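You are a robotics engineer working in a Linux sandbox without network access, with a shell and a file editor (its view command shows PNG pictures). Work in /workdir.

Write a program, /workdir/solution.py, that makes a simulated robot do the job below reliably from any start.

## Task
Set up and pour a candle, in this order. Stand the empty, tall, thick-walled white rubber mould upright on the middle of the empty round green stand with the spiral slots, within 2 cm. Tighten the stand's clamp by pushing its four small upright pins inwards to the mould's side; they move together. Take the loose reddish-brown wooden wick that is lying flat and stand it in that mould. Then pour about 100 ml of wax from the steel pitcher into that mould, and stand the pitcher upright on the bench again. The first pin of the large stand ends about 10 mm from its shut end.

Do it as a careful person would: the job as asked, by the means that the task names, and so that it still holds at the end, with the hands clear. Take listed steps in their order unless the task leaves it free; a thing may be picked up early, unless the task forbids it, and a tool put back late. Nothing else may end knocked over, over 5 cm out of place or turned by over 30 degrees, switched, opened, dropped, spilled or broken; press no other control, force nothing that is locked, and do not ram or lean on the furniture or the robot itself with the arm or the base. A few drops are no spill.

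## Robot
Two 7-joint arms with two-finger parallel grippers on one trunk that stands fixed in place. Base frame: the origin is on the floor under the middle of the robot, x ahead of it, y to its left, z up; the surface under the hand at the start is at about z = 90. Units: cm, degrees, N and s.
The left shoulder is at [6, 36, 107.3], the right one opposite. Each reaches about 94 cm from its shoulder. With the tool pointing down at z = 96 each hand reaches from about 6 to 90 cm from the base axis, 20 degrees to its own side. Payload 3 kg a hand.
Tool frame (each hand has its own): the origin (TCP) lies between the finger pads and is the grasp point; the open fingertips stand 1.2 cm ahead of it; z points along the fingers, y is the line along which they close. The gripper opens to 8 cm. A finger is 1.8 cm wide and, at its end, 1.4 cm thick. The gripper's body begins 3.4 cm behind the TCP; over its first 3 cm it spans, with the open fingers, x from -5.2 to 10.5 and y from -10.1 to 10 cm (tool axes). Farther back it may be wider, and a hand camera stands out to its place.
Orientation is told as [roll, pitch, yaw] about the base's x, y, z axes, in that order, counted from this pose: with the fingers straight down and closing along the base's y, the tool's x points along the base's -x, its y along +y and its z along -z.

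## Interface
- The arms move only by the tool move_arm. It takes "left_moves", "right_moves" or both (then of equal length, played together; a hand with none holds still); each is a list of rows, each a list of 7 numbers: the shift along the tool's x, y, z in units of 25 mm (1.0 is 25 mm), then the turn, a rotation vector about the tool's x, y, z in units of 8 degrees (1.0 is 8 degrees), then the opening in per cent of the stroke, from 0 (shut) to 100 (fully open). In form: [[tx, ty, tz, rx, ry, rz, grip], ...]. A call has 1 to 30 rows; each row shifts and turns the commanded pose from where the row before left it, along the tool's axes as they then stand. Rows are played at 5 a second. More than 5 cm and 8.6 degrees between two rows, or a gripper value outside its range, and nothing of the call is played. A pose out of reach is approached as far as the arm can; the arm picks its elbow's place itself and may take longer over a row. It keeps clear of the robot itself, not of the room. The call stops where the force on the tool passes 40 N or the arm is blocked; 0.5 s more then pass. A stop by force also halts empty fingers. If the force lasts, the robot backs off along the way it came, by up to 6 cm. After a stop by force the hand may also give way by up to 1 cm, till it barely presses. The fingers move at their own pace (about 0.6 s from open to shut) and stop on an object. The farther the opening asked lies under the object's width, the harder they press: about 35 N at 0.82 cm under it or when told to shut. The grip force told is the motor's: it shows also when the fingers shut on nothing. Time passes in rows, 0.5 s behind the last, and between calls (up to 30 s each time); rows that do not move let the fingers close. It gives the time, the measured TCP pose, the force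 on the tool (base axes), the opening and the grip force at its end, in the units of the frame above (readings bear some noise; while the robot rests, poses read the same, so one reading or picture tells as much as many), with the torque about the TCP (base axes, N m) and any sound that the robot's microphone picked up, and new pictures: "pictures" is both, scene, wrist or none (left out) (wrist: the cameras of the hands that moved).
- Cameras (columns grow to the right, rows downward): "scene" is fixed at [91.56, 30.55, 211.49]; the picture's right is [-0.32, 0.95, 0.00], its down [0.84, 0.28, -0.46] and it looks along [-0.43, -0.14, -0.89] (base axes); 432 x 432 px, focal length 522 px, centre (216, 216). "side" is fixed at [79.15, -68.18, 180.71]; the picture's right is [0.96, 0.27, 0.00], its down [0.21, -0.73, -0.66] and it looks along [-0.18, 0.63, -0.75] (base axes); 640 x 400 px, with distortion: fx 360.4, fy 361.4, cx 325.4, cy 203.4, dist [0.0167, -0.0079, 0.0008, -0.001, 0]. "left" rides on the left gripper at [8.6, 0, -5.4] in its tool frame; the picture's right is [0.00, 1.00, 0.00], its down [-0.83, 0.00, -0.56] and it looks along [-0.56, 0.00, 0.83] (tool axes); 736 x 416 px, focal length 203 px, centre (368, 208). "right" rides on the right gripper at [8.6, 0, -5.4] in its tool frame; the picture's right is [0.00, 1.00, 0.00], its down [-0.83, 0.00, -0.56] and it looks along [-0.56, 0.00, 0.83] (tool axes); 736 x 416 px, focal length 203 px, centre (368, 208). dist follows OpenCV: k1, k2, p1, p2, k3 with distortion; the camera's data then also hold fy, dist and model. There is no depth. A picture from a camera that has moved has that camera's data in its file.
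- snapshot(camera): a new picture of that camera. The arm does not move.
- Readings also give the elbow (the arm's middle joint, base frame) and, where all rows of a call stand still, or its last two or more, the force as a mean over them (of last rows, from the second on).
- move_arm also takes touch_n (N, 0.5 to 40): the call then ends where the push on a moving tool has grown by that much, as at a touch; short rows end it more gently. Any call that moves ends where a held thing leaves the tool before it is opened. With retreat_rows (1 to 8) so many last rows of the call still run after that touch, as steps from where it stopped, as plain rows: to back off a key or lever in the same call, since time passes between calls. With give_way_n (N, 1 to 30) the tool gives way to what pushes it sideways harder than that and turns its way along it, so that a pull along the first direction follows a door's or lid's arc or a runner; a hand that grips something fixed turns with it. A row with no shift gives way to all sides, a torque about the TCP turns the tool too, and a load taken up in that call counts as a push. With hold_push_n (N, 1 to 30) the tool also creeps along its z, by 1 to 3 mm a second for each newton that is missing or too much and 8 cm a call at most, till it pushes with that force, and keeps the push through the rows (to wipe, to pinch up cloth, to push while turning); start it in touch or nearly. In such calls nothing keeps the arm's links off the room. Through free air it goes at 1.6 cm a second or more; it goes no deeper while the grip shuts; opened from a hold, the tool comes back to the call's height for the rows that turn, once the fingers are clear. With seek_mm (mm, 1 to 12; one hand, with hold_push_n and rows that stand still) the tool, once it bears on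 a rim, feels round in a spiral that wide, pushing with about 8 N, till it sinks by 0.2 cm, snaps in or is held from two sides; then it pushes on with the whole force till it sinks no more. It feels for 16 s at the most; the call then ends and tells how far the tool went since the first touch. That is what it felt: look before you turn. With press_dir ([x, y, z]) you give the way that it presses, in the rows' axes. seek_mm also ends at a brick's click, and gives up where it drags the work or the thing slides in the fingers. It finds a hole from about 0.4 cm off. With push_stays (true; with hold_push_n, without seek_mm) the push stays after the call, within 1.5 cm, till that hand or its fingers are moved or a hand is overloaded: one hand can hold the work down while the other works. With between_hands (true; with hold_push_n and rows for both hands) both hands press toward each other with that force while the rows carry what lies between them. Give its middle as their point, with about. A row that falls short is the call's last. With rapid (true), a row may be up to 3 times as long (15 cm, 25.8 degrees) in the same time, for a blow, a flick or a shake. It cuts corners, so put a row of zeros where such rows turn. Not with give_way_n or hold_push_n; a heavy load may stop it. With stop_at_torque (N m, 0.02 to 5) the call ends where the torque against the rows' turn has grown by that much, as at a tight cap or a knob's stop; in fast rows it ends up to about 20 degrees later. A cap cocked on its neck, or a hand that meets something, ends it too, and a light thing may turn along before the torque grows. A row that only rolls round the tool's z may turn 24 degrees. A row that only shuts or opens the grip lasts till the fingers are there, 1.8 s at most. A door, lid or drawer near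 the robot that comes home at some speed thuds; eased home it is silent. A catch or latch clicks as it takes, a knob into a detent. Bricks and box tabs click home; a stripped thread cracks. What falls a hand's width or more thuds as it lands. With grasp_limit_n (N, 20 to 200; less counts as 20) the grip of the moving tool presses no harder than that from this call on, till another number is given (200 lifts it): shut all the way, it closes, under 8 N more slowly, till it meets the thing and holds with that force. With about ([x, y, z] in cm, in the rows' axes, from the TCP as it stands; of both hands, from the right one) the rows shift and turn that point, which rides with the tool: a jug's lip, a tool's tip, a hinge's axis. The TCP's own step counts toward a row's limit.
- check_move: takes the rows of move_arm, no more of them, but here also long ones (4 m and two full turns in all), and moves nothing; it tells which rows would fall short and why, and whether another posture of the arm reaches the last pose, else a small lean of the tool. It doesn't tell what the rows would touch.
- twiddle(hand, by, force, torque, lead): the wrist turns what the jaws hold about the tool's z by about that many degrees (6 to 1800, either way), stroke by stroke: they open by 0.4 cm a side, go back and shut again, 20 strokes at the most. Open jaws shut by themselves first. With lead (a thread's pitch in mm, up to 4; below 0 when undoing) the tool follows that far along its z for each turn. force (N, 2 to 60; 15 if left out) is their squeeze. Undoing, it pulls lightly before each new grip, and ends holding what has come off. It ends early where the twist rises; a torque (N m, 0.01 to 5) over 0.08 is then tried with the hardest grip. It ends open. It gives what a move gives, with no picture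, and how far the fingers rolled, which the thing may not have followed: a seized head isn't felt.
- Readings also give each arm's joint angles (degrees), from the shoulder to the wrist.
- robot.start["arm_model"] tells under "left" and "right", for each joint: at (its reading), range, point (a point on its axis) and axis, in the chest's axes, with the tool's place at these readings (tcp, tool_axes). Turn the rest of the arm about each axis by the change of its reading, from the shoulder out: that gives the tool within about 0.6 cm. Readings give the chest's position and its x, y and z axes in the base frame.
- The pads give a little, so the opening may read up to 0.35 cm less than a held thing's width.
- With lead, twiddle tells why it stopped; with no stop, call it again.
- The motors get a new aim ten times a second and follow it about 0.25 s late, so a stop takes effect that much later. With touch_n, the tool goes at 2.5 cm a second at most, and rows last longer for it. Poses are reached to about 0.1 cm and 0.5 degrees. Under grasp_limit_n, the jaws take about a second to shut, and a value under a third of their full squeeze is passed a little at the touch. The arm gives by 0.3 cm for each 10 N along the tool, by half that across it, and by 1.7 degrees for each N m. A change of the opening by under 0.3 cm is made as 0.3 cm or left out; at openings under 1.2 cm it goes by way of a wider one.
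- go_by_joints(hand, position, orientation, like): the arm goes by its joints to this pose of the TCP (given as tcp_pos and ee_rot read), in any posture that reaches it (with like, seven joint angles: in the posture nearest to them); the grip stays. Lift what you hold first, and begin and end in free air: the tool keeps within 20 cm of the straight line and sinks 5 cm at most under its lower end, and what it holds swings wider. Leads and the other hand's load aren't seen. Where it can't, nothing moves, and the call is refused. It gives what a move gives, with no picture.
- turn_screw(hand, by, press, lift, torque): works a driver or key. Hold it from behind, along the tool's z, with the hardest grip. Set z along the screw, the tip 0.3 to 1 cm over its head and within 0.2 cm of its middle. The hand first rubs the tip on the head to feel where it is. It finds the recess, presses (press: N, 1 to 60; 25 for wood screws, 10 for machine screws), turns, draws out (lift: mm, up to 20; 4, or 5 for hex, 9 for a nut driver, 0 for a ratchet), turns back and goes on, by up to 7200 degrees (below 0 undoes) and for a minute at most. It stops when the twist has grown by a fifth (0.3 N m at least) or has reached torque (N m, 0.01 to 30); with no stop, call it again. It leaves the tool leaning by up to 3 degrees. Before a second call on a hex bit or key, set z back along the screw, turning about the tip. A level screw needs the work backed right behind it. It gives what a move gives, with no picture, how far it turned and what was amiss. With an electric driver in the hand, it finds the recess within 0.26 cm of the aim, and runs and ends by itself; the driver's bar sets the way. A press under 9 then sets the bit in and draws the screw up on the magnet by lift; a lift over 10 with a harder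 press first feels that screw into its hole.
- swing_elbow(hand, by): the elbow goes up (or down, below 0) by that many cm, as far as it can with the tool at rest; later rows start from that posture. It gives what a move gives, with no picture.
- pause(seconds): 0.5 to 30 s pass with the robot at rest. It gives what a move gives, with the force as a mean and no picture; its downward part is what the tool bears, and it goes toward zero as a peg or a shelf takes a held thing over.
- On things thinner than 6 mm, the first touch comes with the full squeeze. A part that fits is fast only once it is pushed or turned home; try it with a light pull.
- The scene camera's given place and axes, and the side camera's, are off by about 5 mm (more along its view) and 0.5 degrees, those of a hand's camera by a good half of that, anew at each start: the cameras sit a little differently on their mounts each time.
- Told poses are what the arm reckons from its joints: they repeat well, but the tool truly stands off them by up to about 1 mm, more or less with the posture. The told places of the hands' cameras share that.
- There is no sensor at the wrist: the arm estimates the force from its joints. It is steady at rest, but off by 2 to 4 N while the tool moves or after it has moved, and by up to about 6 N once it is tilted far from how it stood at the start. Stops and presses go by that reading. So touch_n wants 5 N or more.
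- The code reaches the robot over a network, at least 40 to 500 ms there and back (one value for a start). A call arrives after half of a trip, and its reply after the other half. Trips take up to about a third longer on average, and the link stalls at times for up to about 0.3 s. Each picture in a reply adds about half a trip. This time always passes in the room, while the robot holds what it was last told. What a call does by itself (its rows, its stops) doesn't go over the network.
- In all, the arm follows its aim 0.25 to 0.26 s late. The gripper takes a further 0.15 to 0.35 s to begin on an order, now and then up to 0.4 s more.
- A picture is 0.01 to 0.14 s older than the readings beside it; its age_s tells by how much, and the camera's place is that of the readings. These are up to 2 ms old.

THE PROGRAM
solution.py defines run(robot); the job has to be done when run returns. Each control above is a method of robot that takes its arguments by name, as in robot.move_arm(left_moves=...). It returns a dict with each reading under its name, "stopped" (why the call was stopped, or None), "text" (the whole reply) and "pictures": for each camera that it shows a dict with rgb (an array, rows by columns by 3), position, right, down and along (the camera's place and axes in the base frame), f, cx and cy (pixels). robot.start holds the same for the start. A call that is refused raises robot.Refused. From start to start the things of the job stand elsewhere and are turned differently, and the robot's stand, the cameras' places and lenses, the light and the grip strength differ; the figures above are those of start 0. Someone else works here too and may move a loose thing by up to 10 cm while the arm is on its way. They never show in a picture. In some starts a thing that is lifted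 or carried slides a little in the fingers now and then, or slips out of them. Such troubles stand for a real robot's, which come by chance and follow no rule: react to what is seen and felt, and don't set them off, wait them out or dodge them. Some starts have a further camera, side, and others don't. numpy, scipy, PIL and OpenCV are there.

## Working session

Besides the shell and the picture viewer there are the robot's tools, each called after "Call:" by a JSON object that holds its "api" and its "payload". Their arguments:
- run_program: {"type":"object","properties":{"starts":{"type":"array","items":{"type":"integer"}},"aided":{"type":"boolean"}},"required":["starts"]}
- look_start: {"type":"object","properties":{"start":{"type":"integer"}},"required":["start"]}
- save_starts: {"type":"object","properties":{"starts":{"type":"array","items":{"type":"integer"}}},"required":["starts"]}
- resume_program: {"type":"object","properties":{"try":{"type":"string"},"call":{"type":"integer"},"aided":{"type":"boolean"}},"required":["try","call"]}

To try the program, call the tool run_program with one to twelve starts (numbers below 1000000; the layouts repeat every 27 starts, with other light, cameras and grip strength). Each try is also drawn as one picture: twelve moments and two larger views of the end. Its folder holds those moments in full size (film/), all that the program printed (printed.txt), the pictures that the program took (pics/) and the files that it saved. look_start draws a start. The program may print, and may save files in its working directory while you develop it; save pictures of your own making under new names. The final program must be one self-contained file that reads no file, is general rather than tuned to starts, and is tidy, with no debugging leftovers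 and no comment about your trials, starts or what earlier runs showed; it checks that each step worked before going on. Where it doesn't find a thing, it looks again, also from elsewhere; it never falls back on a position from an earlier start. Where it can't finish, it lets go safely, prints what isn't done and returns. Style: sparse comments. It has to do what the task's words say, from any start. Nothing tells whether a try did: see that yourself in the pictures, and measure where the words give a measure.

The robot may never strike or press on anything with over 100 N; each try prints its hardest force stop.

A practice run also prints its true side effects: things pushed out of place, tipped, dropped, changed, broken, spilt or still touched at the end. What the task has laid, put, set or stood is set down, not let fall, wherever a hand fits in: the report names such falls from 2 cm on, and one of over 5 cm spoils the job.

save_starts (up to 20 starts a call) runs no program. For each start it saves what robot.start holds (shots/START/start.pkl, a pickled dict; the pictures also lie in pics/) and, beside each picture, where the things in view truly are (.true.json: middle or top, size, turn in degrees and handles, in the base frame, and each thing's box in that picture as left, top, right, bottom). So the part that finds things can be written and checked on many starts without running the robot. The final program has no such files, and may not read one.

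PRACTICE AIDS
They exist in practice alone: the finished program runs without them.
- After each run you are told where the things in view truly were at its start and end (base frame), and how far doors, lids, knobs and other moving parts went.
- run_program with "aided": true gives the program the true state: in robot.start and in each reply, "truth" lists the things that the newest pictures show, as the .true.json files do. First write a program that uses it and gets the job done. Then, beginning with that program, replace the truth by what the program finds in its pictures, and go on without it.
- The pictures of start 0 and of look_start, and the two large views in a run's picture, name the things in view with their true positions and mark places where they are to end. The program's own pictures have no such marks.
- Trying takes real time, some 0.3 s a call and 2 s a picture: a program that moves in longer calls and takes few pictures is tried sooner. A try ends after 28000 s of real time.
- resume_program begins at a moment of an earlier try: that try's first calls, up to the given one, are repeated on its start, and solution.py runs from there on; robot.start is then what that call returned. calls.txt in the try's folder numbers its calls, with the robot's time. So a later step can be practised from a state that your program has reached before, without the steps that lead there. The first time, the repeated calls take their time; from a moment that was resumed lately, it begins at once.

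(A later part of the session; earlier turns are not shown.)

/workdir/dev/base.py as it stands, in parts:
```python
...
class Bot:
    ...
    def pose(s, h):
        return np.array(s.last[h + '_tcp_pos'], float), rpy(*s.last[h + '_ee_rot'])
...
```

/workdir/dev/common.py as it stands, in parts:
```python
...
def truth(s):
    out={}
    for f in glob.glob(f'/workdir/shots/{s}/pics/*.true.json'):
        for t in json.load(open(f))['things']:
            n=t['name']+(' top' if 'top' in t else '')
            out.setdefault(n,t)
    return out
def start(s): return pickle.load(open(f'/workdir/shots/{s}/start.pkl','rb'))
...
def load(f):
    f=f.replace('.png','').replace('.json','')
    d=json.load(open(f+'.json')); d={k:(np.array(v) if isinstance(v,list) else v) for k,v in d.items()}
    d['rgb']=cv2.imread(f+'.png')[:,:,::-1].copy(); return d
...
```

```bash
cd /workdir; df -h . | tail -1; cat > dev/padfit.py <<'EOF'
import sys; sys.path.insert(0,'dev')
from common import *
from scipy.spatial.transform import Rotation as Rot
from scipy.optimize import least_squares
from scipy import ndimage as ndi
N=np.array([[0,1,0],[-0.827,0,-0.5622],[-0.5622,0,0.827]]).T
C=np.array([8.6,0,-5.4])
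def lines(g,w):
    a,t,t2,zt,zb,a2=g; h=w/2; L=[]
    for s in(-1,1):
        # start, end, point inside
        L+=[([a,s*(h+t),zt-.25],[a,s*(h+t),zb+.15],[a,s*(h+.5),.3]),
            ([a2-.25,s*(h+t2),zb],[-a2+.2,s*(h+t2),zb],[0,s*(h+.5),zb]),
            ([a,s*(h+.25),zt],[a,s*(h+.9),zt],[a,s*(h+.5),.3]),
            ([-a2,s*(h+.3),zb],[-a2,s*(h+.85),zb],[0,s*(h+.5),zb])]
    L=np.array(L); u=np.linspace(0,1,8)[None,:,None]
    return L[:,None,0]*(1-u)+L[:,None,1]*u, L[:,2]
def pr(P,m):
    A=N@Rot.from_rotvec(m[3:]).as_matrix(); q=(P-C-m[:3])@A
    return q[...,:2]/q[...,2:]*203+[367.5,207.5]
def normals(uv,ins):
    d=uv[:,-1]-uv[:,0]; n=np.stack([-d[:,1],d[:,0]],1); n/=np.linalg.norm(n,axis=1)[:,None]
    return n*np.sign(((uv.mean(1)-ins)*n).sum(1))[:,None]
def measure(gray,g,w,m,reach):
    P,I=lines(g,w); uv=pr(P,m); n=normals(uv,pr(I,m)); o=np.arange(-reach,reach+.01,.1)
    q=uv[:,:,None]+n[:,None,None]*o[None,None,:,None]
    v=ndi.map_coordinates(gray,[q[...,1],q[...,0]],order=3,prefilter=False)
    d=np.gradient(v,axis=2).mean(1); k=d.argmax(1)
    return uv.mean(1)+n*o[k][:,None], n, d.max(1)*10
g=np.array([.9,1.1,1.05,1.2,-.5,.9]); D=[]
for s in range(40):
    d=start(s)
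    for h in('left','right'):
        gray=cv2.GaussianBlur(d['pictures'][h]['rgb'].astype(np.float32).mean(2),(0,0),.7); w=d[h+'_grip_width']
        P,I=lines(g,w); G=cv2.GaussianBlur(gray,(0,0),1.2); best=None
        for dz in np.arange(-.6,.61,.15):
            m0=np.r_[N[:,2]*dz,0,0,0]; uv=pr(P,m0); n=normals(uv,pr(I,m0))
            du,dv=np.meshgrid(np.arange(-14,15.),np.arange(-14,15.)); sh=np.stack([du.ravel(),dv.ravel()],1)
            q=uv[None]+sh[:,None,None]
            f=lambda q:ndi.map_coordinates(G,[q[...,1],q[...,0]],order=1)
            sc=np.clip(f(q+n[None,:,None]*1.5)-f(q-n[None,:,None]*1.5),-20,50).mean((1,2))-0.3*f(q-n[None,:,None]*3).mean((1,2)); k=sc.argmax()
            if best is None or sc[k]>best[0]: best=(sc[k],np.r_[m0[:3]-(N[:,0]*sh[k,0]+N[:,1]*sh[k,1])*9/203,0,0,0])
        D.append([gray,w,best[1]])
def res(m,g,w,obs):
    e,n,st=obs; P,I=lines(g,w); uv=pr(P,m).mean(1)
    return np.r_[((uv-e)*n).sum(1)*np.clip(st/15,0,1)/0.25, m[:3]/0.2, m[3:]/np.radians(.25)]
for it in range(6):
    O=[]
    for d in D:
        obs=measure(d[0],g,d[1],d[2],2.5); O.append(obs)
        d[2]=least_squares(res,d[2],args=(g,d[1],obs),loss='soft_l1',x_scale=[1,1,1,.02,.02,.02]).x
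    M=np.array([d[2] for d in D]); mean=M.mean(0); mean[1]=0; mean[4:]=0
    for d in D: d[2]=d[2]-mean
    g=least_squares(lambda g:np.concatenate([res(d[2],g,d[1],o)[:8] for d,o in zip(D,O)]+[[(g[0]-.9)*3]]),g,loss='soft_l1').x
    R=np.array([res(d[2],g,d[1],o)[:8] for d,o in zip(D,O)])*.25
    print(np.round(g,3),'mean',np.round(M.mean(0)[:3],3),np.round(np.degrees(M.mean(0)[3:]),2),'std',np.round(M.std(0)[:3],3),np.round(np.degrees(M.std(0)[3:]),2),'res',np.round(np.median(abs(R),0),2),abs(R).max().round(2))
print(np.round(M[:8,:3],2),np.round(np.degrees(M[:8,3:]),2)); print(np.round(abs(M[:,:3]).max(0),2))
EOF
python dev/padfit.py
```

```text
/dev/vda        252G  1.7G   80G   3% /
[ 0.513  1.19   1.013  1.287 -0.361  1.162] mean [ 0.307  0.02  -0.158] [-0.02  0.01 -0.02] std [0.232 0.194 0.248] [0.04 0.09 0.18] res [0.23 0.05 0.23 0.05 0.16 0.05 0.33 0.04] 3.86
[ 0.517  1.189  1.007  1.279 -0.363  1.158] mean [ 0.003  0.025 -0.003] [ 0.01  0.01 -0.01] std [0.237 0.19  0.259] [0.05 0.09 0.19] res [0.04 0.05 0.12 0.08 0.05 0.05 0.17 0.11] 3.5
[ 0.52   1.185  1.002  1.275 -0.366  1.15 ] mean [ 0.003  0.027 -0.002] [0.   0.01 0.  ] std [0.24  0.186 0.262] [0.05 0.1  0.18] res [0.04 0.04 0.1  0.08 0.04 0.05 0.15 0.11] 2.79
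[ 0.523  1.183  0.996  1.272 -0.372  1.139] mean [-0.001  0.027 -0.   ] [0. 0. 0.] std [0.239 0.186 0.261] [0.05 0.1  0.18] res [0.04 0.05 0.11 0.09 0.04 0.04 0.13 0.1 ] 2.53
[ 0.533  1.178  0.992  1.264 -0.376  1.132] mean [-0.     0.027 -0.   ] [0. 0. 0.] std [0.238 0.185 0.261] [0.05 0.1  0.18] res [0.04 0.04 0.1  0.09 0.04 0.04 0.15 0.1 ] 2.57
[ 0.542  1.172  0.988  1.256 -0.38   1.124] mean [-0.     0.027 -0.   ] [0. 0. 0.] std [0.238 0.185 0.26 ] [0.05 0.1  0.18] res [0.04 0.04 0.11 0.09 0.04 0.05 0.15 0.11] 2.55
[[-0.04  0.24  0.23]
 [-0.2   0.09  0.11]
 [ 0.37  0.21 -0.36]
 [ 0.06  0.12 -0.1 ]
 [-0.11  0.16  0.18]
 [ 0.03  0.01 -0.12]
 [-0.01 -0.16 -0.09]
 [ 0.16 -0.39 -0.27]] [[ 0.06  0.02  0.01]
 [-0.   -0.1  -0.12]
 [-0.01 -0.04 -0.05]
 [ 0.04 -0.01  0.01]
 [-0.05  0.03 -0.02]
 [ 0.01  0.17  0.09]
 [ 0.03 -0.12 -0.34]
 [-0.13 -0.01  0.22]]
[0.79 0.47 0.65]
```

```bash
cd /workdir; python - <<'EOF'
import re
s=open('dev/padfit.py').read()
s=s.replace("g=np.array([.9,1.1,1.05,1.2,-.5,.9])","g=np.array([.9,.95,.93,1.2,-.5,.9])").replace("[[(g[0]-.9)*3]]","[[(g[0]-.9)*3000,(g[5]-.9)*3000]]").replace(",g,loss='soft_l1').x\n    R=",",g,loss='linear').x\n    R=")
s+='''
for k,h,fs in((1,'right',[('runs/013_start0/pics/120_right',3.66),('runs/011_start0/pics/055_right',3.2),('runs/011_start0/pics/042_right',0.0),('runs/011_start0/pics/062_right',1.35)]),(0,'left',[('runs/013_start0/pics/119_left',2.44),('runs/013_start0/pics/096_left',0.03)])):
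    print(h,np.round(D[k][2][:3],2))
    for f,w in fs:
        gray=cv2.GaussianBlur(load(f)['rgb'].astype(np.float32).mean(2),(0,0),.7)
        obs=measure(gray,g,w,D[k][2],5); print(w,np.round(res(D[k][2],g,w,obs)[:8]*.25,2))
'''
open('dev/padfit.py','w').write(s)
EOF
python dev/padfit.py | grep -v '^ \[\|^\[\['
```

```text
[ 0.9    0.911  0.849  0.984 -0.501  0.9  ] mean [ 0.124  0.024 -0.065] [-0.    0.03 -0.  ] std [0.233 0.168 0.268] [0.04 0.09 0.21] res [0.27 0.07 0.27 0.09 0.27 0.09 0.33 0.09] 3.36
[ 0.9    0.916  0.846  0.955 -0.499  0.9  ] mean [0.009 0.027 0.008] [-0.06  0.02  0.  ] std [0.234 0.166 0.275] [0.05 0.1  0.14] res [0.05 0.04 0.33 0.06 0.05 0.04 0.18 0.09] 4.26
[ 0.9    0.916  0.847  0.951 -0.496  0.9  ] mean [0.004 0.032 0.002] [-0.03  0.    0.02] std [0.235 0.167 0.278] [0.05 0.1  0.15] res [0.05 0.04 0.23 0.09 0.05 0.05 0.12 0.11] 2.91
[ 0.9    0.916  0.848  0.95  -0.495  0.9  ] mean [0.001 0.034 0.002] [-0.01 -0.    0.03] std [0.235 0.168 0.278] [0.06 0.09 0.15] res [0.06 0.06 0.22 0.09 0.03 0.04 0.11 0.11] 2.57
[ 0.9    0.916  0.848  0.948 -0.495  0.9  ] mean [0.001 0.034 0.001] [-0.01 -0.    0.03] std [0.235 0.169 0.278] [0.06 0.1  0.15] res [0.06 0.06 0.21 0.09 0.04 0.06 0.12 0.11] 2.55
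[ 0.9    0.916  0.848  0.948 -0.495  0.9  ] mean [0.001 0.034 0.   ] [-0.   -0.    0.03] std [0.234 0.168 0.278] [0.06 0.1  0.15] res [0.06 0.05 0.22 0.09 0.05 0.04 0.11 0.11] 2.51
[0.7  0.46 0.78]
right [-0.23  0.08  0.12]
3.66 [ 0.2  0.8  0.   0.  -0.1  0.6 -0.2 -0.2]
3.2 [ 0.1  0.8  0.1  0.1 -0.3  0.4 -0.1 -0.2]
0.0 [ 2.5   3.8   0.14 -0.22  2.2   3.5   0.09 -0.21]
1.35 [ 0.1  1.   0.   0.  -0.4  0.7 -0.1 -0.1]
left [-0.08  0.26  0.25]
2.44 [ 0.4  1.1 -0.5  0.  -0.5  0.4  0.   0.2]
0.03 [ 0.3  1.4 -0.5  0.  -0.9  0.5 -0.2  0. ]
```

```bash
cd /workdir; cat > dev/p1_core.py <<'EOF'
"""Set up and pour a candle: mould on the stand, clamp, wick, wax. Units: cm and degrees."""
import cv2
import numpy as np
from scipy.optimize import least_squares
from scipy.spatial.transform import Rotation

BENCH = 90.0
TRAVEL = 110.0
UP = np.array([0.0, 0.0, 1.0])

STAND_R, STAND_TOP, PIN_R, PIN_TOP = 6.85, BENCH + 1.5, 0.45, BENCH + 2.4
MOULD_R, MOULD_BORE, MOULD_H, MOULD_FLOOR = 4.3, 3.55, 7.0, 0.55
WICK_L, WICK_W, FOOT_W, FOOT_T = 12.7, 1.35, 1.9, 1.5
JUG_H, JUG_FOOT_R, JUG_RIM_R, JUG_SPOUT, JUG_HANDLE = 12.0, 4.7, 4.22, 5.75, 8.55
WAX_ML = 100.0

CAMERA_AT = np.array([8.6, 0.0, -5.4])
CAMERA_AXES = np.array([[0.0, 1.0, 0.0], [-0.827, 0.0, -0.5622], [-0.5622, 0.0, 0.827]]).T
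HAND_BOXES = np.array([[[-3.5, -10.2, -11.0], [3.5, 10.2, -3.4]],
                       [[-5.2, -3.0, -9.0], [10.5, 3.0, -3.4]],
                       [[-5.5, -5.5, -26.0], [5.5, 5.5, -9.0]]])


class Trouble(Exception):
    """One attempt at a step went wrong; the step may be tried again."""


class Unfinished(Exception):
    """The job can't go on."""


def turn(axis, degrees):
    return Rotation.from_euler(axis, degrees, degrees=True).as_matrix()


def tool(yaw, lean=0.0):
    """Fingers down at this yaw; a positive lean brings the camera over the fingertips."""
    return turn("z", yaw) @ turn("y", lean) @ np.diag([-1.0, 1.0, -1.0])


def heading(degrees):
    return np.array([np.cos(np.radians(degrees)), np.sin(np.radians(degrees)), 0.0])


def bearing(v):
    return float(np.degrees(np.arctan2(v[1], v[0])))


def wrap(degrees, low=-180.0):
    return (degrees - low) % 360.0 + low


def level(point, z):
    return np.array([point[0], point[1], z], float)


def apart(a, b):
    return float(np.hypot(a[0] - b[0], a[1] - b[1]))


def angle_between(A, B):
    return float(np.degrees(Rotation.from_matrix(A.T @ B).magnitude()))


def hand_clearance(p, R, obstacles):
    """Least distance from the hand's body at this pose to a cloud of points."""
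    if not len(obstacles):
        return np.inf
    local = ((obstacles - p) @ R)[:, None]
    outside = np.maximum(np.maximum(HAND_BOXES[:, 0] - local, local - HAND_BOXES[:, 1]), 0.0)
    return float(np.linalg.norm(outside, axis=2).min())


class Arm:
    def __init__(self, robot, name):
        self.robot, self.name = robot, name
        self.least_yaw = -250.0 if name == "left" else -100.0
        self.read(robot.start)
        self.aim = (self.p, self.R)
        self.grip = float(np.clip(self.width / 8.0 * 100.0, 0.0, 100.0))
        self.mount = np.zeros(6)

    def read(self, reply):
        self.p = np.array(reply[self.name + "_tcp_pos"], float)
        self.R = turn("xyz", reply[self.name + "_ee_rot"]) @ tool(0.0)
        self.width = float(reply[self.name + "_grip_width"])

    def yaw(self):
        return wrap(bearing(self.R[:, 1]) - 90.0, self.least_yaw)

    def rows(self, way, step, spin):
        p, R = self.aim
        rows = []
        for q, Q in way:
            swing = Rotation.from_matrix(R.T @ Q).as_rotvec()
            n = int(np.ceil(max(np.linalg.norm(q - p) / step, np.degrees(np.linalg.norm(swing)) / spin, 1.0)))
            for _ in range(n):
                rows.append([*(R.T @ (q - p) / n / 2.5), *(np.degrees(swing) / n / 8.0), self.grip])
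                R = R @ Rotation.from_rotvec(swing / n).as_matrix()
            p = q
        return np.array(rows).tolist()

    def reaches(self, way):
        rows = self.rows(way, 40.0, 60.0)
        return "fall short" not in self.robot.check_move(**{self.name + "_moves": rows[:30]})["text"]

    def follow(self, way, step=3.5, spin=8.0, touch=None, **options):
        """Moves through the poses. Returns True if a touch, where one is allowed, ended the move."""
        rows = self.rows(way, step, spin)
        if touch:
            options["touch_n"] = touch
        stopped = None
        while rows and not stopped:
            reply = self.robot.move_arm(**{self.name + "_moves": rows[:30]}, **options)
            rows, stopped = rows[30:], reply["stopped"]
            self.read(reply)
        p, R = way[-1]
        if stopped or np.linalg.norm(self.p - p) > 0.6 or angle_between(self.R, R) > 2.5:
            self.aim = (self.p, self.R)
            if stopped and touch:
                return True
            raise Trouble(f"the {self.name} arm stopped short ({stopped or 'out of reach'})")
        # Rows count from the commanded pose, so a part of the tracking error is fed back into it.
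        drift = Rotation.from_matrix(R.T @ self.R).as_rotvec()
        self.aim = (p + 0.3 * (self.p - p), R @ Rotation.from_rotvec(0.3 * drift).as_matrix())
        return False

    def go(self, p, R=None, **options):
        return self.follow([(p, self.aim[1] if R is None else R)], **options)

    def route(self, p, yaw, lean=0.0):
        """Poses that lead up to the travel height, across, and down to the given pose."""
        yaw = wrap(yaw, self.least_yaw)
        if apart(p, self.p) < 3.0 and angle_between(self.R, tool(yaw, lean)) < 12.0:
            return [(p, tool(yaw, lean))]
        start, end = level(self.p, max(self.p[2], TRAVEL)), level(p, max(p[2], TRAVEL))
        way = [(start, self.aim[1])]
        first = self.yaw()
        parts = int(np.ceil(abs(yaw - first) / 60.0))
        for i in range(1, parts):
            way.append((start + (end - start) * i / parts, tool(first + (yaw - first) * i / parts)))
        return way + [(end, tool(yaw, lean)), (p, tool(yaw, lean))]

    def travel(self, p, yaw, lean=0.0, opening=None):
        if opening is not None:
            self.grip = opening / 8.0 * 100.0
        self.follow(self.route(p, yaw, lean))

    def jaws(self, opening, force=200):
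        self.grip = opening / 8.0 * 100.0
        for _ in range(3):
            before = self.width
            row = [0.0] * 6 + [self.grip]
            self.read(self.robot.move_arm(**{self.name + "_moves": [row]}, grasp_limit_n=force))
            if abs(self.width - before) < 0.05 or abs(self.width - opening) < 0.2:
                break
        return self.width

    def look(self):
        return View(self.robot.snapshot(camera=self.name)["pictures"][self.name], self.p, self.R, self.width, self.mount)
EOF
cat > dev/p2_view.py <<'EOF'


def chords(points):
    return np.stack([points[:-1], points[1:]], axis=1)


def line(a, b, parts):
    return chords(np.linspace(a, b, parts + 1))


def circle(radius, z, start=0.0, end=360.0, parts=40):
    a = np.radians(np.linspace(start, end, parts + 1))
    return np.stack([radius * np.cos(a), radius * np.sin(a), np.full_like(a, z)], axis=1)


class View:
    """A picture of a hand camera, with the camera's pose in the base frame."""

    def __init__(self, picture, p, R, width, mount):
        self.picture, self.p, self.R, self.width = picture, p, R, width
        self.rgb = cv2.GaussianBlur(picture["rgb"].astype(np.float32), (0, 0), 0.7)
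        self.place(mount)
        self.clear = self.beside_hand()
        self._grain = None

    def place(self, mount):
        self.at = self.p + self.R @ (CAMERA_AT + mount[:3])
        self.axes = self.R @ CAMERA_AXES @ Rotation.from_rotvec(mount[3:]).as_matrix()

    def pixels(self, points):
        q = (points - self.at) @ self.axes
        depth = np.maximum(q[..., 2], 0.1)
        x, y = q[..., 0] / depth, q[..., 1] / depth
        c = self.picture
        if c.get("dist") is not None:
            k1, k2, p1, p2, k3 = c["dist"]
            r2 = np.minimum(x * x + y * y, 6.0)
            bend = 1.0 + r2 * (k1 + r2 * (k2 + r2 * k3))
            x, y = (x * bend + 2 * p1 * x * y + p2 * (r2 + 2 * x * x),
                    y * bend + 2 * p2 * x * y + p1 * (r2 + 2 * y * y))
        return np.stack([c["cx"] - 0.5 + c["f"] * x, c["cy"] - 0.5 + c.get("fy", c["f"]) * y], axis=-1)

    def beside_hand(self):
        mask = np.ones(self.rgb.shape[:2], np.float32)
        half = self.width / 2.0
        tip = [(-0.1, 1.1), (1.5, 1.1), (1.55, -0.6), (-0.1, -0.6)]
        shank = [(0.75, -0.4), (1.6, -0.4), (2.85, -2.1), (2.85, -3.4), (1.25, -3.4), (1.25, -2.1)]
        solids = [[(x, side * (half + y), z) for x in (-1.0, 1.0) for y, z in outline]
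                  for side in (-1, 1) for outline in (tip, shank)]
        solids.append([(x, y, -3.3) for x in (-3.0, 1.9) for y in (-11.0, 11.0)])
        for solid in solids:
            corners = self.pixels(self.p + np.array(solid) @ self.R.T)
            cv2.fillConvexPoly(mask, cv2.convexHull(np.round(corners).astype(np.int32)), 0.0)
        return cv2.erode(mask, np.ones((5, 5), np.uint8), borderValue=0)

    @staticmethod
    def sample(image, uv):
        flat = np.clip(uv, -9, 9000).reshape(-1, 2).astype(np.float32)
        padded = np.resize(flat, (-(-len(flat) // 1000) * 1000, 2)).reshape(-1, 1000, 2)
        values = cv2.remap(image, padded, None, cv2.INTER_LINEAR).reshape(-1, *image.shape[2:])
        return values[:len(flat)].reshape(uv.shape[:-1] + image.shape[2:])

    def colour(self, points):
        return self.sample(self.rgb, self.pixels(points))

    def shows(self, points):
        return self.sample(self.clear, self.pixels(points)) > 0.99


def pad_edges(width):
    """Edges of the black finger pads in the tool frame, and a point inside each."""
    edges = []
    for side in (-1, 1):
        for a, b, inside in (((0.9, 0.916, 0.7), (0.9, 0.916, -0.35), (0.9, 0.5, 0.3)),
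                             ((0.65, 0.848, -0.495), (-0.7, 0.848, -0.495), (0.0, 0.5, -0.495)),
                             ((0.9, 0.25, 0.948), (0.9, 0.8, 0.948), (0.9, 0.5, 0.3)),
                             ((-0.9, 0.3, -0.495), (-0.9, 0.8, -0.495), (0.0, 0.5, -0.495))):
            edges.append([(x, side * (width / 2.0 + y), z) for x, y, z in (a, b, inside)])
    return np.array(edges)


def calibrate(view):
    """How the camera sits on its mount (shift, rotation vector), from where the open pads show."""
    edges = view.p + pad_edges(view.width) @ view.R.T
    grey = view.rgb.mean(axis=2)

    def outline(mount):
        view.place(mount)
        a, b, inside = view.pixels(edges).transpose(1, 0, 2)
        out = (b - a)[:, ::-1] * [-1, 1] / np.linalg.norm(b - a, axis=1, keepdims=True)
        out *= np.sign(np.sum((a - inside) * out, axis=1, keepdims=True))
        return np.linspace(a, b, 8, axis=1), out[:, None]

    shifts = np.mgrid[-20:21, -20:21].reshape(2, -1).T
    best, mount = -np.inf, np.zeros(6)
    for depth in np.arange(-1.05, 1.1, 0.15):
        trial = np.r_[CAMERA_AXES[:, 2] * depth, 0, 0, 0]
        uv, out = outline(trial)
        outer, inner, core = (view.sample(grey, uv + shifts[:, None, None] + k * out) for k in (2, -2, -4))
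        score = (np.clip(outer - inner, -20, 50) - 0.3 * core).mean(axis=(1, 2))
        if score.max() > best:
            trial[:3] -= CAMERA_AXES[:, :2] @ shifts[score.argmax()] * (9.0 - depth) / view.picture["f"]
            best, mount = score.max(), trial
    offsets = np.linspace(-3.0, 3.0, 25)
    for _ in range(3):
        uv, out = outline(mount)
        across = uv + offsets[:, None, None, None] * out
        rise = (view.sample(grey, across + 0.75 * out) - view.sample(grey, across - 0.75 * out)).mean(axis=2).T
        found = uv.mean(axis=1) + out[:, 0] * peak(offsets, rise)[:, None]
        weight = np.clip(rise.max(axis=1) / 22.0, 0.0, 1.0) / 0.25

        def misfit(m):
            gap = np.sum((outline(m)[0].mean(axis=1) - found) * out[:, 0], axis=1)
            return np.r_[gap * weight, m[:3] / 0.3, m[3:] / np.radians(0.25)]

        mount = least_squares(misfit, mount, loss="soft_l1", x_scale=[1, 1, 1, 0.02, 0.02, 0.02]).x
    view.place(mount)
    return mount


def peak(positions, profiles):
    """Centre of the highest crest of each row of profiles."""
    top = profiles.argmax(axis=1)
    near = np.abs(np.arange(len(positions)) - top[:, None]) <= 4
    crest = np.maximum(profiles - 0.8 * profiles.max(axis=1, keepdims=True), 0.0) * near + 1e-9 * near
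    return crest @ positions / crest.sum(axis=1)
EOF
cat > /tmp/t.py <<'EOF'
import sys,time; sys.path.insert(0,'dev')
from common import start
exec(open('dev/p1_core.py').read()+open('dev/p2_view.py').read())
M=[];ims=[]
t=time.time()
for s in range(40):
    d=start(s)
    for h in('left','right'):
        v=View(d['pictures'][h],np.array(d[h+'_tcp_pos']),turn('xyz',d[h+'_ee_rot'])@tool(0),d[h+'_grip_width'],np.zeros(6))
        M.append(calibrate(v))
        if s==3: ims.append((v.rgb*(0.5+0.5*v.beside_hand()[...,None])).astype(np.uint8))
M=np.array(M); print(time.time()-t, np.round(M[:8,:3],2), M.mean(0).round(3), M.std(0).round(3), abs(M).max(0).round(3))
P=np.array([[*start(s)['left_tcp_pos'],*start(s)['right_tcp_pos']] for s in range(40)]); print(P.min(0),P.max(0))
cv2.imwrite('view/a.png',np.vstack(ims)[:,:,::-1])
EOF
python /tmp/t.py
```

```text
8.09081220626831 [[-0.09  0.24  0.24]
 [-0.23  0.08  0.12]
 [ 0.32  0.2  -0.32]
 [ 0.01  0.11 -0.08]
 [-0.15  0.15  0.19]
 [-0.01  0.02 -0.1 ]
 [-0.05 -0.16 -0.07]
 [ 0.46 -0.18 -0.52]] [-0.005  0.032 -0.003  0.     0.     0.   ] [0.235 0.171 0.278 0.001 0.002 0.003] [0.698 0.464 0.783 0.002 0.005 0.008]
[ 45.12  12.4  120.46  44.38 -35.99 120.41] [ 64.75  31.97 130.72  62.26 -12.5  131.07]
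```

View /workdir/view/a.png

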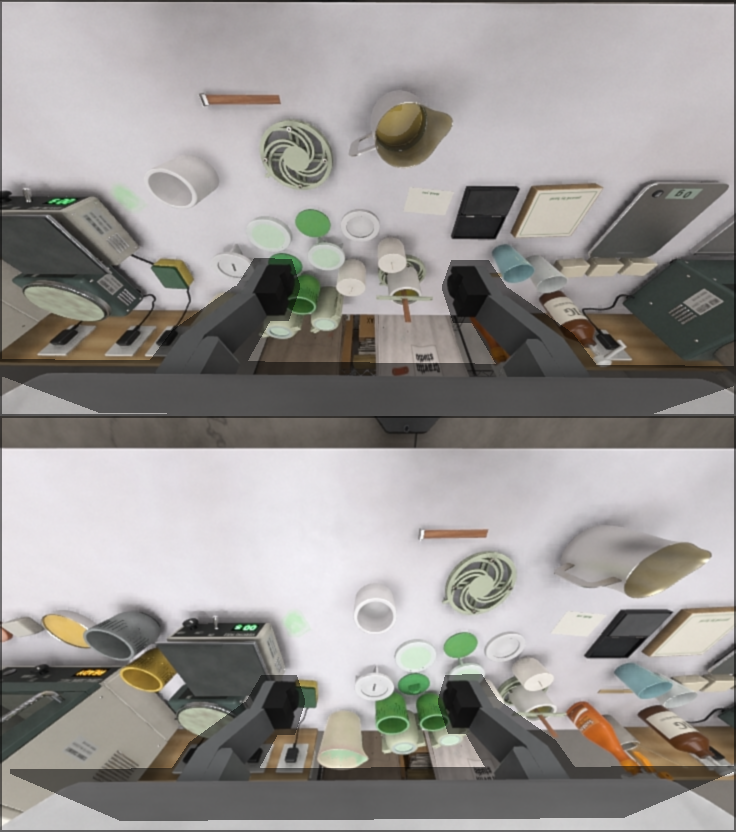

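```bash
cd /workdir; sed -i 's/solids.append(\[(x, y, -3.3) for x in (-3.0, 1.9) for y in (-11.0, 11.0)\])/solids.append([(x, y, -3.3) for x in (-9.0, 1.6) for y in (-25.0, 25.0)])/' dev/p2_view.py
cat > dev/log.py <<'EOF'


import pickle, sys
LOG = []
TAG = ["start"]
def _look(self, tag=None):
    r = self.robot.snapshot(camera=self.name)
    pic = r["pictures"][self.name]
    v = View(pic, self.p, self.R, self.width, self.mount)
    v.truth = {}
    for t in r.get("truth", []):
        v.truth[t["name"] + (" top" if "top" in t else "")] = t
    f = sys._getframe(1)
    names = []
    while f and len(names) < 3:
        names.append(f.f_code.co_name); f = f.f_back
    LOG.append(dict(tag=tag or "<".join(names), arm=self.name, p=self.p, R=self.R, width=self.width, mount=self.mount, truth=v.truth,
                    told=np.array(pic["position"]), age=pic.get("age_s")))
    pickle.dump(LOG, open("log.pkl", "wb"))
    return v
Arm.look = _look
EOF
cat > dev/aided.py <<'EOF'


KNOWN = {}
def see(arm, tag):
    v = arm.look(tag); KNOWN.update(v.truth); return v
def C(name): return np.array(KNOWN[name]["centre"], float)
MOULD, STAND, WICK, JUG = "spare candle mould", "large centring stand", "spare wooden wick", "steel pouring pitcher"
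def show(tag, name, arm=None):
    t = KNOWN[name]; extra = ""
    if arm: extra = f"in hand {np.round(arm.R.T @ (C(name) - arm.p), 1)} w {arm.width}"
    print(tag, t["centre"], t.get("yaw"), t.get("tilt"), t.get("now", ""), extra)
def hover(arm, tag, plan, opening):
    for i in range(6):
        p, yaw = plan()
        if i and apart(p, arm.p) < 0.3 and abs(wrap(yaw - arm.yaw())) < 3: return p, yaw
        if i > 1 or (i and apart(p, arm.p) > 1): print("MOVED", tag, np.round(p - arm.p, 1))
        arm.travel(p, yaw, opening=opening); see(arm, tag)
    return p, yaw
def jug():
    psi = KNOWN[JUG]["yaw"]; return level(C(JUG) + 1.4 * heading(psi), BENCH), psi
def jug_tool(foot, psi, side=90):
    return foot + heading(psi) * -6.3 + UP * 9.1, tool(psi + side)
def pour_pose(tip, psi, th):
    P = turn("z", psi) @ turn("y", th)
    return tip + P @ np.array([-6.3 - 5.75, 0, 9.1 - 12]), P @ tool(90)
def wax_rough(v, m):
    a = np.radians(np.r_[50:76:3, 105:131:3]); z = np.arange(98.2, 92.0, -0.1)
    P = np.stack([m[0] + 3.5 * np.cos(a)[None] + 0 * z[:, None], m[1] + 3.5 * np.sin(a)[None] + 0 * z[:, None], z[:, None] + 0 * a[None]], -1)
    c = v.colour(P) + 1; y = np.median(np.log(c[..., 1] / c[..., 2]), axis=1); y -= np.median(y[:10])
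    k = np.nonzero(y > 0.2)[0]
    return (z[k[0]] - 92.05) * 39.6 if len(k) else 0.0
def run(robot):
    try: job(robot)
    except Trouble as e: print("TROUBLE", e)
def job(robot):
    L, R = Arm(robot, "left"), Arm(robot, "right")
    for a in (L, R): a.mount = calibrate(see(a, "start"))
    R.travel(np.array([57, -18, 118.0]), 0, 15); L.travel(np.array([53, 24, 120.0]), 0, 15)
    see(R, "survey"); see(L, "survey")
    p, yaw = hover(R, "mould_hover", lambda: (level(C(MOULD) - [0, 3.93, 0], 102.5), 0), 3.6)
    if R.go(level(p, 95.5), step=2, touch=8): print("touch on the way down")
    see(R, "mould_low"); show("low", MOULD, R)
    R.jaws(0); R.go(level(p, 98.4), step=1.5); see(R, "mould_held"); show("held", MOULD, R)
    S = C(STAND)
    R.go(level(S - [0, 3.93, 0], 98.4), step=2.5); see(R, "mould_over"); show("over", MOULD, R)
    R.go(level(R.p + C(STAND) - C(MOULD), 97.5), step=1); see(R, "mould_over"); show("over", MOULD, R)
    R.go(level(R.aim[0], 96.2), step=0.3, touch=6); z = R.p[2]
    R.jaws(3.2); R.go(level(R.p, 103), step=2); see(R, "mould_set"); print("set at", z, np.round(C(MOULD) - C(STAND), 1))
    S = C(STAND)
    R.travel(level(S + [0, -11, 0], 102), -90, 52, opening=0); see(R, "pins_before")
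    S = C(STAND)
    R.go(level(S + [0, -8, 0], 93.3), step=2, touch=8); see(R, "pins_low")
    R.go(level(S + [0, -5.55, 0], 93.2), step=0.4, touch=10); see(R, "pins_pushed")
    R.follow([(level(S + [0, -8, 0], 94), R.aim[1]), (level(S + [0, -11, 0], 102), R.aim[1])], step=2); see(R, "pins_after")
    print("pins", [KNOWN[n]["now"] for n in KNOWN if n.startswith("first pin of the large")], np.round(C(STAND) - S, 1), np.round(C(MOULD) - C(STAND), 1))
    def wick_plan():
        d = heading(KNOWN[WICK]["yaw"] + 90)
        return level(C(WICK) - 3.85 * d, 97.5), bearing(d)
    p, yaw = hover(R, "wick_hover", wick_plan, 3.4)
    R.go(level(p, 93.0), step=2, touch=8); see(R, "wick_low"); show("low", WICK, R)
    R.go(level(p, 91.35), step=0.5, touch=6); R.jaws(0, 20)
    R.go(level(p, 95), step=1.5); see(R, "wick_held"); show("held", WICK, R)
    S = C(MOULD); H = np.array([max(S[0] - 10, 42), S[1] - 13, 105.0]); Q = turn("x", 50) @ tool(90)
    R.follow([(level(p, 100), R.aim[1]), (H, Q)], step=2.5); see(R, "wick_offer"); show("offer", WICK, R)
    g = R.p + R.R @ [-9.3, 0, 1.25]; Lr = turn("x", -43) @ tool(0); L.grip = 40
    L.follow([(g - 12 * Lr[:, 2], Lr), (g - 3.5 * Lr[:, 2], Lr)]); see(L, "wick_meet"); see(R, "wick_meet"); show("meet", WICK, R)
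    L.go(g, step=1, touch=6); see(L, "wick_between"); L.jaws(0, 20); R.jaws(3.6)
    R.go(R.p - 6 * R.R[:, 2], step=2); see(L, "wick_taken"); show("taken", WICK, L)
    R.travel(level(S + [0, -19, 0], 106), -90, 52)
    L.follow([(level(L.p, 114), tool(0)), (level(S, 111.5), tool(0))], step=2.5, spin=6); see(L, "wick_over"); see(R, "wick_over"); show("over", WICK, L)
    L.go(level(S, 105.5), step=2); see(L, "wick_in"); see(R, "wick_in")
    L.go(level(S, 103.8), step=0.3, touch=5); z = L.p[2]; see(L, "wick_down"); show("down", WICK, L)
    L.jaws(2.4); L.go(level(S, 112), step=2); see(L, "wick_stood"); see(R, "wick_stood"); show(f"stood {z}", WICK)
    for attempt in range(2):
        side = [90]
        def jug_plan():
            foot, psi = jug()
            side[0] = 90 if -235 < wrap(psi + 90, -250) < 90 else -90
            return level(jug_tool(foot, psi)[0], 108), psi + side[0]
        p, yaw = hover(L, "jug_hover", jug_plan, 6.8)
        foot, psi = jug()
        L.go(level(p, 104), step=2); see(L, "jug_near")
        if L.go(level(p, 99.1), step=2, touch=8): print("touch on jug")
        see(L, "jug_low"); show("low", JUG, L)
        L.jaws(0); L.go(level(p, 102.6), step=1); see(L, "jug_held"); show("held", JUG, L)
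        if side[0] == 90: break
        L.follow([jug_tool(level(foot, 93.5), psi + k, -90) for k in (-35, -70)], step=1.5, spin=6)
        L.go(level(L.p, 98.4), step=0.5, touch=7); L.jaws(6.8); L.go(level(L.p, 108)); see(L, "jug_turned")
    R.go(level(S + [0, -13.5, 0], 100.5), tool(-90, 58))
    y0 = L.yaw(); a0, r0 = bearing(foot - S), apart(foot, S); way = []
    for u in np.linspace(0, 1, 9)[1:]:
        r = max(15.0, r0 + (15 - r0) * min(1, u * 1.6)); f = level(S + r * heading(a0 + (8 - a0) * u), 93.5)
        way.append(jug_tool(f, y0 + (-90 - y0) * u - 90))
    L.follow(way, step=1.5, spin=6); see(L, "jug_staged"); see(R, "jug_staged"); show("staged", JUG, L)
    tip = level(S + [2.0, 1.2, 0], 104.0)
    L.follow([pour_pose(tip + [4, 0, 1.5], 180, 12), pour_pose(tip, 180, 28)], step=1, spin=4); see(L, "pour"); 
    th = 28; out = []
    while th < 95:
        ml = wax_rough(see(R, f"pour {th}"), S)
        if ml > 0: robot.pause(seconds=1.5); ml = wax_rough(see(R, f"pour {th}"), S); out.append((th, round(ml)))
        if ml > 94: break
        th += 3 if ml == 0 else 2
        L.go(*pour_pose(tip, 180, th), spin=1)
    print(out); see(L, "poured"); show("poured", JUG, L)
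    L.go(*pour_pose(tip, 180, 28), step=1, spin=3); see(R, "tilted_back")
    L.follow([pour_pose(tip + [4, 0, 1.5], 180, 12), way[-1]], step=1, spin=4)
    back = []
    for u in np.linspace(1, 0, 7)[1:]:
        r = max(15.0, min(r0, 30) + (15 - min(r0, 30)) * min(1, u * 1.6)); back.append(jug_tool(level(S + r * heading(a0 + (8 - a0) * u), 93.5), 180))
    L.follow(back, step=1.5); see(L, "jug_back"); show("back", JUG, L)
    L.go(level(L.p, 98.2), step=0.5, touch=8); z = L.p[2]; L.jaws(6.8); L.go(level(L.p, 112)); see(L, "jug_set"); show(f"set {z}", JUG)
    print("ml", wax_rough(see(R, "end"), S))
    R.go(R.p + [0, -8, 12])
EOF
cat dev/p1_core.py dev/p2_view.py dev/log.py dev/aided.py > solution.py; python -c "import solution"
```

```text
(no output)
```

Call:
{"api": "run_program", "payload": {"starts": [1,2,3], "aided": true}}

```text
start 1: the program ran to its end; ended at 94 s after 52 calls; force stops 1, the hardest at 40 N; side effects: spare wick is still touched; picture: runs/014_start1/film.png
truly, at the start (base frame, cm): spare candle mould middle [59.0, -12.0, 93.5], turned -90.0 degrees; large centring stand top [55.0, 10.0, 91.5], turned -95.0 degrees; first pin of the large stand middle [55.0, 4.3, 91.9], slid to -0.5 (shut -0.6, open 1.9); spare wooden wick middle [45.0, 2.4, 90.4], turned 0.0 degrees; steel pouring pitcher middle [44.1, 37.6, 96.0], turned -142.0 degrees; bench casting area top [73.5, 10.0, 90.0], turned -90.0 degrees; fourth pin of the large stand middle [49.4, 10.0, 91.9], slid to -0.5 (shut -0.6, open 1.9); second pin of the large stand middle [60.6, 9.9, 91.9], slid to -0.5 (shut -0.6, open 1.9); large stand spiral plate middle [55.0, 9.9, 91.2], turned to -14.0 degrees (shut -14.0, open 51.0); large centring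 stand middle [55.0, 10.0, 90.4], turned -90.0 degrees; thank-you card middle [65.5, 37.5, 90.0], turned -96.0 degrees; small flat lid mould middle [72.3, 22.0, 90.5], turned -90.0 degrees; small candle middle [78.8, 29.7, 93.3], turned 10.0 degrees; flat pot lid middle [71.8, 10.5, 90.3], turned -90.0 degrees; ink pad middle [64.9, 50.5, 90.7], turned -90.0 degrees; knobbed disc casting middle [80.6, 13.2, 92.2], turned -66.0 degrees
truly, at the end (base frame, cm): spare candle mould middle [55.0, 10.4, 95.0], turned -65.0 degrees; large centring stand top [55.0, 10.4, 91.5], turned -70.0 degrees; first pin of the large stand middle [55.0, 5.7, 91.9], slid to 0.43 (shut -0.6, open 1.9); spare wooden wick middle [46.0, 1.4, 107.6], turned 2.0 degrees; steel pouring pitcher middle [44.1, 37.6, 96.0], turned -142.0 degrees; bench casting area top [73.5, 10.0, 90.0], turned -90.0 degrees; fourth pin of the large stand middle [50.3, 10.5, 91.9], slid to 0.43 (shut -0.6, open 1.9); large stand spiral plate middle [55.1, 10.4, 91.2], turned to 11.8 degrees (shut -14.0, open 51.0); large centring stand middle [55.0, 10.4, 90.4], turned -91.0 degrees; third pin of the large stand middle [55.1, 15.1, 91.9], slid to 0.43 (shut -0.6, open 1.9); second pin of the large stand middle [59.7, 10.4, 91.9], slid to 0.43 (shut -0.6, open 1.9); flat disc casting middle [75.2, -0.9, 91.2], turned -90.0 degrees; large flat lid mould middle [75.2, -0.9, 90.7], turned -90.0 degrees; flat pot lid middle [71.8, 10.5, 90.3], turned -90.0 degrees; small flat lid mould middle [72.3, 22.0, 90.5], turned -90.0 degrees; large finned lid mould middle [84.3, -11.7, 92.0], turned -98.0 degrees
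truly, parts that move: first pin of the large stand slides from -6 (shut) to 19 (open) mm: -5 at the start, -5 to 4.3 on the way, 4.3 at the end; fourth pin of the large stand slides from -6 (shut) to 19 (open) mm: -5 at the start, -5 to 4.3 on the way, 4.3 at the end; second pin of the large stand slides from -6 (shut) to 19 (open) mm: -5 at the start, -5 to 4.3 on the way, 4.3 at the end; large stand spiral plate turns from -14 (shut) to 51 (open) degrees: -14 at the start, -14 to 11.8 on the way, 11.8 at the end; vibrating plate slides from -2 (shut) to 5 (open) mm: 0 at the start, 0 to 0 on the way, 0 at the end; vibrator switch turns from 0 (shut) to 50 (open) degrees: -0 at the start, -0 to -0 on the way, -0 at the end; third pin of the large stand slides from -6 (shut) to 19 (open) mm: -5 at the start, -5 to 4.3 on the way, 4.3 at the end
low [59.0, -12.0, 93.5] -90.0 0  in hand [0.  3.9 2.1] w 3.6
held [59.0, -12.1, 96.3] -90.0 0  in hand [-0.   3.8  2.1] w 0.91
over [55.0, 9.9, 96.3] -90.0 0  in hand [0.  3.8 2.1] w 0.91
over [55.1, 9.9, 95.4] -90.0 0  in hand [0.  3.8 2.1] w 0.91
set at 97.07 [ 0.1 -0.1  4.6]
pins [0.43] [0.  0.4 0. ] [0.  0.  4.6]
low [45.0, 2.4, 90.4] 0.0 93  in hand [-3.8 -0.1  2.6] w 3.41
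held [45.0, 2.3, 94.1] 0.0 93  in hand [-3.7 -0.1  0.9] w 1.34
offer [45.0, 0.5, 107.3] -1.0 43  in hand [-3.7 -0.   0.9] w 1.34
meet [45.0, 0.5, 107.3] -1.0 43  in hand [-3.7 -0.   0.9] w 1.34
taken [45.0, 0.6, 107.2] 0.0 43  in hand [0.1 0.1 5.6] w 0.02
TROUBLE the right arm stopped short (stopped in row 15 (right hand): the force on the tool passed its limit at 40 N (the readings are from after the stop) (hand on the other arm); the commanded pose is now the measured one)

start 2: the program ran to its end; ended at 67 s after 52 calls; force stops 1, the hardest at 40 N; side effects: spare wick is still touched; picture: runs/014_start2/film.png
truly, at the start (base frame, cm): spare candle mould middle [62.7, -13.6, 93.5], turned -176.0 degrees; large centring stand top [55.0, 10.0, 91.5], turned -95.0 degrees; spare wooden wick middle [45.0, 2.4, 90.4], turned 0.0 degrees; steel pouring pitcher middle [41.5, 30.2, 96.0], turned -21.0 degrees; bench casting area top [73.5, 10.0, 90.0], turned -90.0 degrees; third pin of the large stand middle [55.0, 15.6, 91.9], slid to -0.5 (shut -0.6, open 1.9); fourth pin of the large stand middle [49.4, 10.0, 91.9], slid to -0.5 (shut -0.6, open 1.9); large stand spiral plate middle [55.0, 9.9, 91.2], turned to -14.0 degrees (shut -14.0, open 51.0); large centring stand middle [55.0, 10.0, 90.4], turned -90.0 degrees; thank-you card middle [65.5, 37.5, 90.0], turned -96.0 degrees; small flat lid mould middle [72.3, 22.0, 90.5], turned -90.0 degrees; small candle middle [78.8, 29.7, 93.3], turned 10.0 degrees; flat pot lid middle [71.8, 10.5, 90.3], turned -90.0 degrees; vibrating plate middle [72.0, -46.0, 98.9], slid to 0.0 (shut -0.2, open 0.5); flat disc casting middle [75.2, -0.9, 91.2], turned -90.0 degrees; large flat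 lid mould middle [75.2, -0.9, 90.7], turned -90.0 degrees
truly, at the end (base frame, cm): spare candle mould middle [55.0, 10.3, 95.0], turned -150.0 degrees; large centring stand top [55.0, 10.4, 91.5], turned -70.0 degrees; first pin of the large stand middle [55.0, 5.6, 91.9], slid to 0.41 (shut -0.6, open 1.9); spare wooden wick middle [45.8, 1.3, 107.7], turned 2.0 degrees; steel pouring pitcher middle [41.5, 30.2, 96.0], turned -21.0 degrees; bench casting area top [73.5, 10.0, 90.0], turned -90.0 degrees; fourth pin of the large stand middle [50.3, 10.4, 91.9], slid to 0.41 (shut -0.6, open 1.9); large stand spiral plate middle [55.1, 10.3, 91.2], turned to 11.3 degrees (shut -14.0, open 51.0); large centring stand middle [55.0, 10.4, 90.4], turned -91.0 degrees; third pin of the large stand middle [55.1, 15.1, 91.9], slid to 0.41 (shut -0.6, open 1.9); flat disc casting middle [75.2, -0.9, 91.2], turned -90.0 degrees; large flat lid mould middle [75.2, -0.9, 90.7], turned -90.0 degrees; flat pot lid middle [71.8, 10.5, 90.3], turned -90.0 degrees; small flat lid mould middle [72.3, 22.0, 90.5], turned -90.0 degrees; large finned lid mould middle [84.3, -11.7, 92.0], turned -98.0 degrees; knobbed disc casting middle [80.6, 13.2, 92.2], turned -66.0 degrees
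truly, parts that move: third pin of the large stand slides from -6 (shut) to 19 (open) mm: -5 at the start, -5 to 4.1 on the way, 4.1 at the end; fourth pin of the large stand slides from -6 (shut) to 19 (open) mm: -5 at the start, -5 to 4.1 on the way, 4.1 at the end; large stand spiral plate turns from -14 (shut) to 51 (open) degrees: -14 at the start, -14 to 11.3 on the way, 11.3 at the end; vibrating plate slides from -2 (shut) to 5 (open) mm: 0 at the start, 0 to 0 on the way, 0 at the end; first pin of the large stand slides from -6 (shut) to 19 (open) mm: -5 at the start, -5 to 4.1 on the way, 4.1 at the end; second pin of the large stand slides from -6 (shut) to 19 (open) mm: -5 at the start, -5 to 4.1 on the way, 4.1 at the end; vibrator switch turns from 0 (shut) to 50 (open) degrees: -0 at the start, -0 to -0 on the way, -0 at the end; small candle wick turns from -85 (shut) to 68 (open) degrees: 0 at the start, 0 to 0 on the way, 0 at the end
low [62.7, -13.6, 93.5] -176.0 0  in hand [-0.1  3.9  2. ] w 3.58
held [62.7, -13.7, 96.3] -175.0 0  in hand [0.  3.9 2.1] w 0.86
over [55.0, 10.0, 96.4] -175.0 0  in hand [-0.   3.9  2. ] w 0.86
over [55.0, 10.0, 95.5] -175.0 0  in hand [-0.   3.9  2.1] w 0.86
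set at 97.07 [ 0.  -0.1  4.6]
pins [0.41] [0.  0.4 0. ] [ 0.  -0.1  4.6]
low [45.0, 2.4, 90.4] 0.0 93  in hand [-3.9 -0.   2.6] w 3.39
held [44.9, 2.4, 94.1] 0.0 93  in hand [-3.9  0.   1. ] w 1.34
offer [45.0, 0.5, 107.3] -1.0 44  in hand [-3.8  0.   0.9] w 1.34
meet [45.0, 0.5, 107.3] -1.0 44  in hand [-3.8  0.   0.9] w 1.34
taken [45.0, 0.5, 107.3] 0.0 43  in hand [ 0.1 -0.   5.5] w 0.06
TROUBLE the right arm stopped short (stopped in row 16 (right hand): the force on the tool passed its limit at 40 N (the readings are from after the stop); the commanded pose is now the measured one)

start 3: the program ran to its end; ended at 73 s after 52 calls; force stops 1, the hardest at 40 N; side effects: spare wick is still touched; picture: runs/014_start3/film.png
truly, at the start (base frame, cm): spare candle mould middle [64.0, -17.0, 93.5], turned -90.0 degrees; large centring stand top [60.0, 5.0, 91.5], turned -95.0 degrees; spare wooden wick middle [50.0, -2.6, 90.4], turned 0.0 degrees; steel pouring pitcher middle [53.5, 22.8, 96.0], turned 111.0 degrees; bench casting area top [78.5, 5.0, 90.0], turned -90.0 degrees; fourth pin of the large stand middle [54.4, 5.0, 91.9], slid to -0.5 (shut -0.6, open 1.9); large stand spiral plate middle [60.0, 4.9, 91.2], turned to -14.0 degrees (shut -14.0, open 51.0); large centring stand middle [60.0, 5.0, 90.4], turned -90.0 degrees; thank-you card middle [70.5, 32.5, 90.0], turned -96.0 degrees; small flat lid mould middle [77.3, 17.0, 90.5], turned -90.0 degrees; flat pot lid middle [76.8, 5.5, 90.3], turned -90.0 degrees; small candle middle [83.8, 24.7, 93.3], turned 10.0 degrees; ink pad middle [69.9, 45.5, 90.7], turned -90.0 degrees; knobbed disc casting middle [85.6, 8.2, 92.2], turned -66.0 degrees
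truly, at the end (base frame, cm): spare candle mould middle [60.1, 5.3, 95.0], turned -64.0 degrees; large centring stand top [60.1, 5.3, 91.5], turned -69.0 degrees; first pin of the large stand middle [60.0, 0.6, 91.9], slid to 0.45 (shut -0.6, open 1.9); spare wooden wick middle [51.1, -3.6, 107.7], turned 2.0 degrees; steel pouring pitcher middle [53.5, 22.8, 96.0], turned 111.0 degrees; bench casting area top [78.5, 5.0, 90.0], turned -90.0 degrees; fourth pin of the large stand middle [55.4, 5.4, 91.9], slid to 0.45 (shut -0.6, open 1.9); large stand spiral plate middle [60.1, 5.3, 91.2], turned to 12.5 degrees (shut -14.0, open 51.0); large centring stand middle [60.1, 5.3, 90.4], turned -91.0 degrees; third pin of the large stand middle [60.1, 10.0, 91.9], slid to 0.45 (shut -0.6, open 1.9); flat disc casting middle [80.2, -5.9, 91.2], turned -90.0 degrees; large flat lid mould middle [80.2, -5.9, 90.7], turned -90.0 degrees; flat pot lid middle [76.8, 5.5, 90.3], turned -90.0 degrees; small flat lid mould middle [77.3, 17.0, 90.5], turned -90.0 degrees; large finned lid mould middle [89.3, -16.7, 92.0], turned -98.0 degrees; knobbed disc casting middle [85.6, 8.2, 92.2], turned -66.0 degrees
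truly, parts that move: fourth pin of the large stand slides from -6 (shut) to 19 (open) mm: -5 at the start, -5 to 4.5 on the way, 4.5 at the end; large stand spiral plate turns from -14 (shut) to 51 (open) degrees: -14 at the start, -14 to 12.5 on the way, 12.5 at the end; first pin of the large stand slides from -6 (shut) to 19 (open) mm: -5 at the start, -5 to 4.5 on the way, 4.5 at the end; third pin of the large stand slides from -6 (shut) to 19 (open) mm: -5 at the start, -5 to 4.5 on the way, 4.5 at the end; second pin of the large stand slides from -6 (shut) to 19 (open) mm: -5 at the start, -5 to 4.5 on the way, 4.5 at the end; vibrator switch turns from 0 (shut) to 50 (open) degrees: -0 at the start, -0 to -0 on the way, -0 at the end; vibrating plate slides from -2 (shut) to 5 (open) mm: 0 at the start, 0 to 0 on the way, 0 at the end; small candle wick turns from -85 (shut) to 68 (open) degrees: 0 at the start, 0 to 0 on the way, 0 at the end
low [64.0, -17.0, 93.5] -90.0 0  in hand [0. 4. 2.] w 3.59
held [64.0, -17.1, 96.4] -90.0 0  in hand [0.  3.8 2. ] w 0.9
over [60.0, 5.0, 96.3] -90.0 0  in hand [0.1 3.9 2. ] w 0.9
over [60.1, 5.0, 95.5] -90.0 0  in hand [0.  3.8 2. ] w 0.9
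set at 97.02 [0.1 0.  4.6]
pins [0.45] [0.1 0.3 0. ] [0.  0.  4.6]
low [50.0, -2.6, 90.4] 0.0 93  in hand [-3.8  0.   2.6] w 3.4
held [50.0, -2.7, 94.2] 0.0 93  in hand [-3.8 -0.   0.8] w 1.36
offer [50.1, -4.6, 107.4] 1.0 43  in hand [-3.8  0.1  0.8] w 1.36
meet [50.1, -4.6, 107.3] 1.0 43  in hand [-3.7  0.1  0.9] w 1.36
taken [50.1, -4.6, 107.3] 0.0 43  in hand [-0.1 -0.   5.7] w 0.08
TROUBLE the right arm stopped short (stopped in row 17 (left hand): the force on the tool passed its limit at 40 N (the readings are from after the stop) (hand on the other arm); the commanded pose is now the measured one)
```

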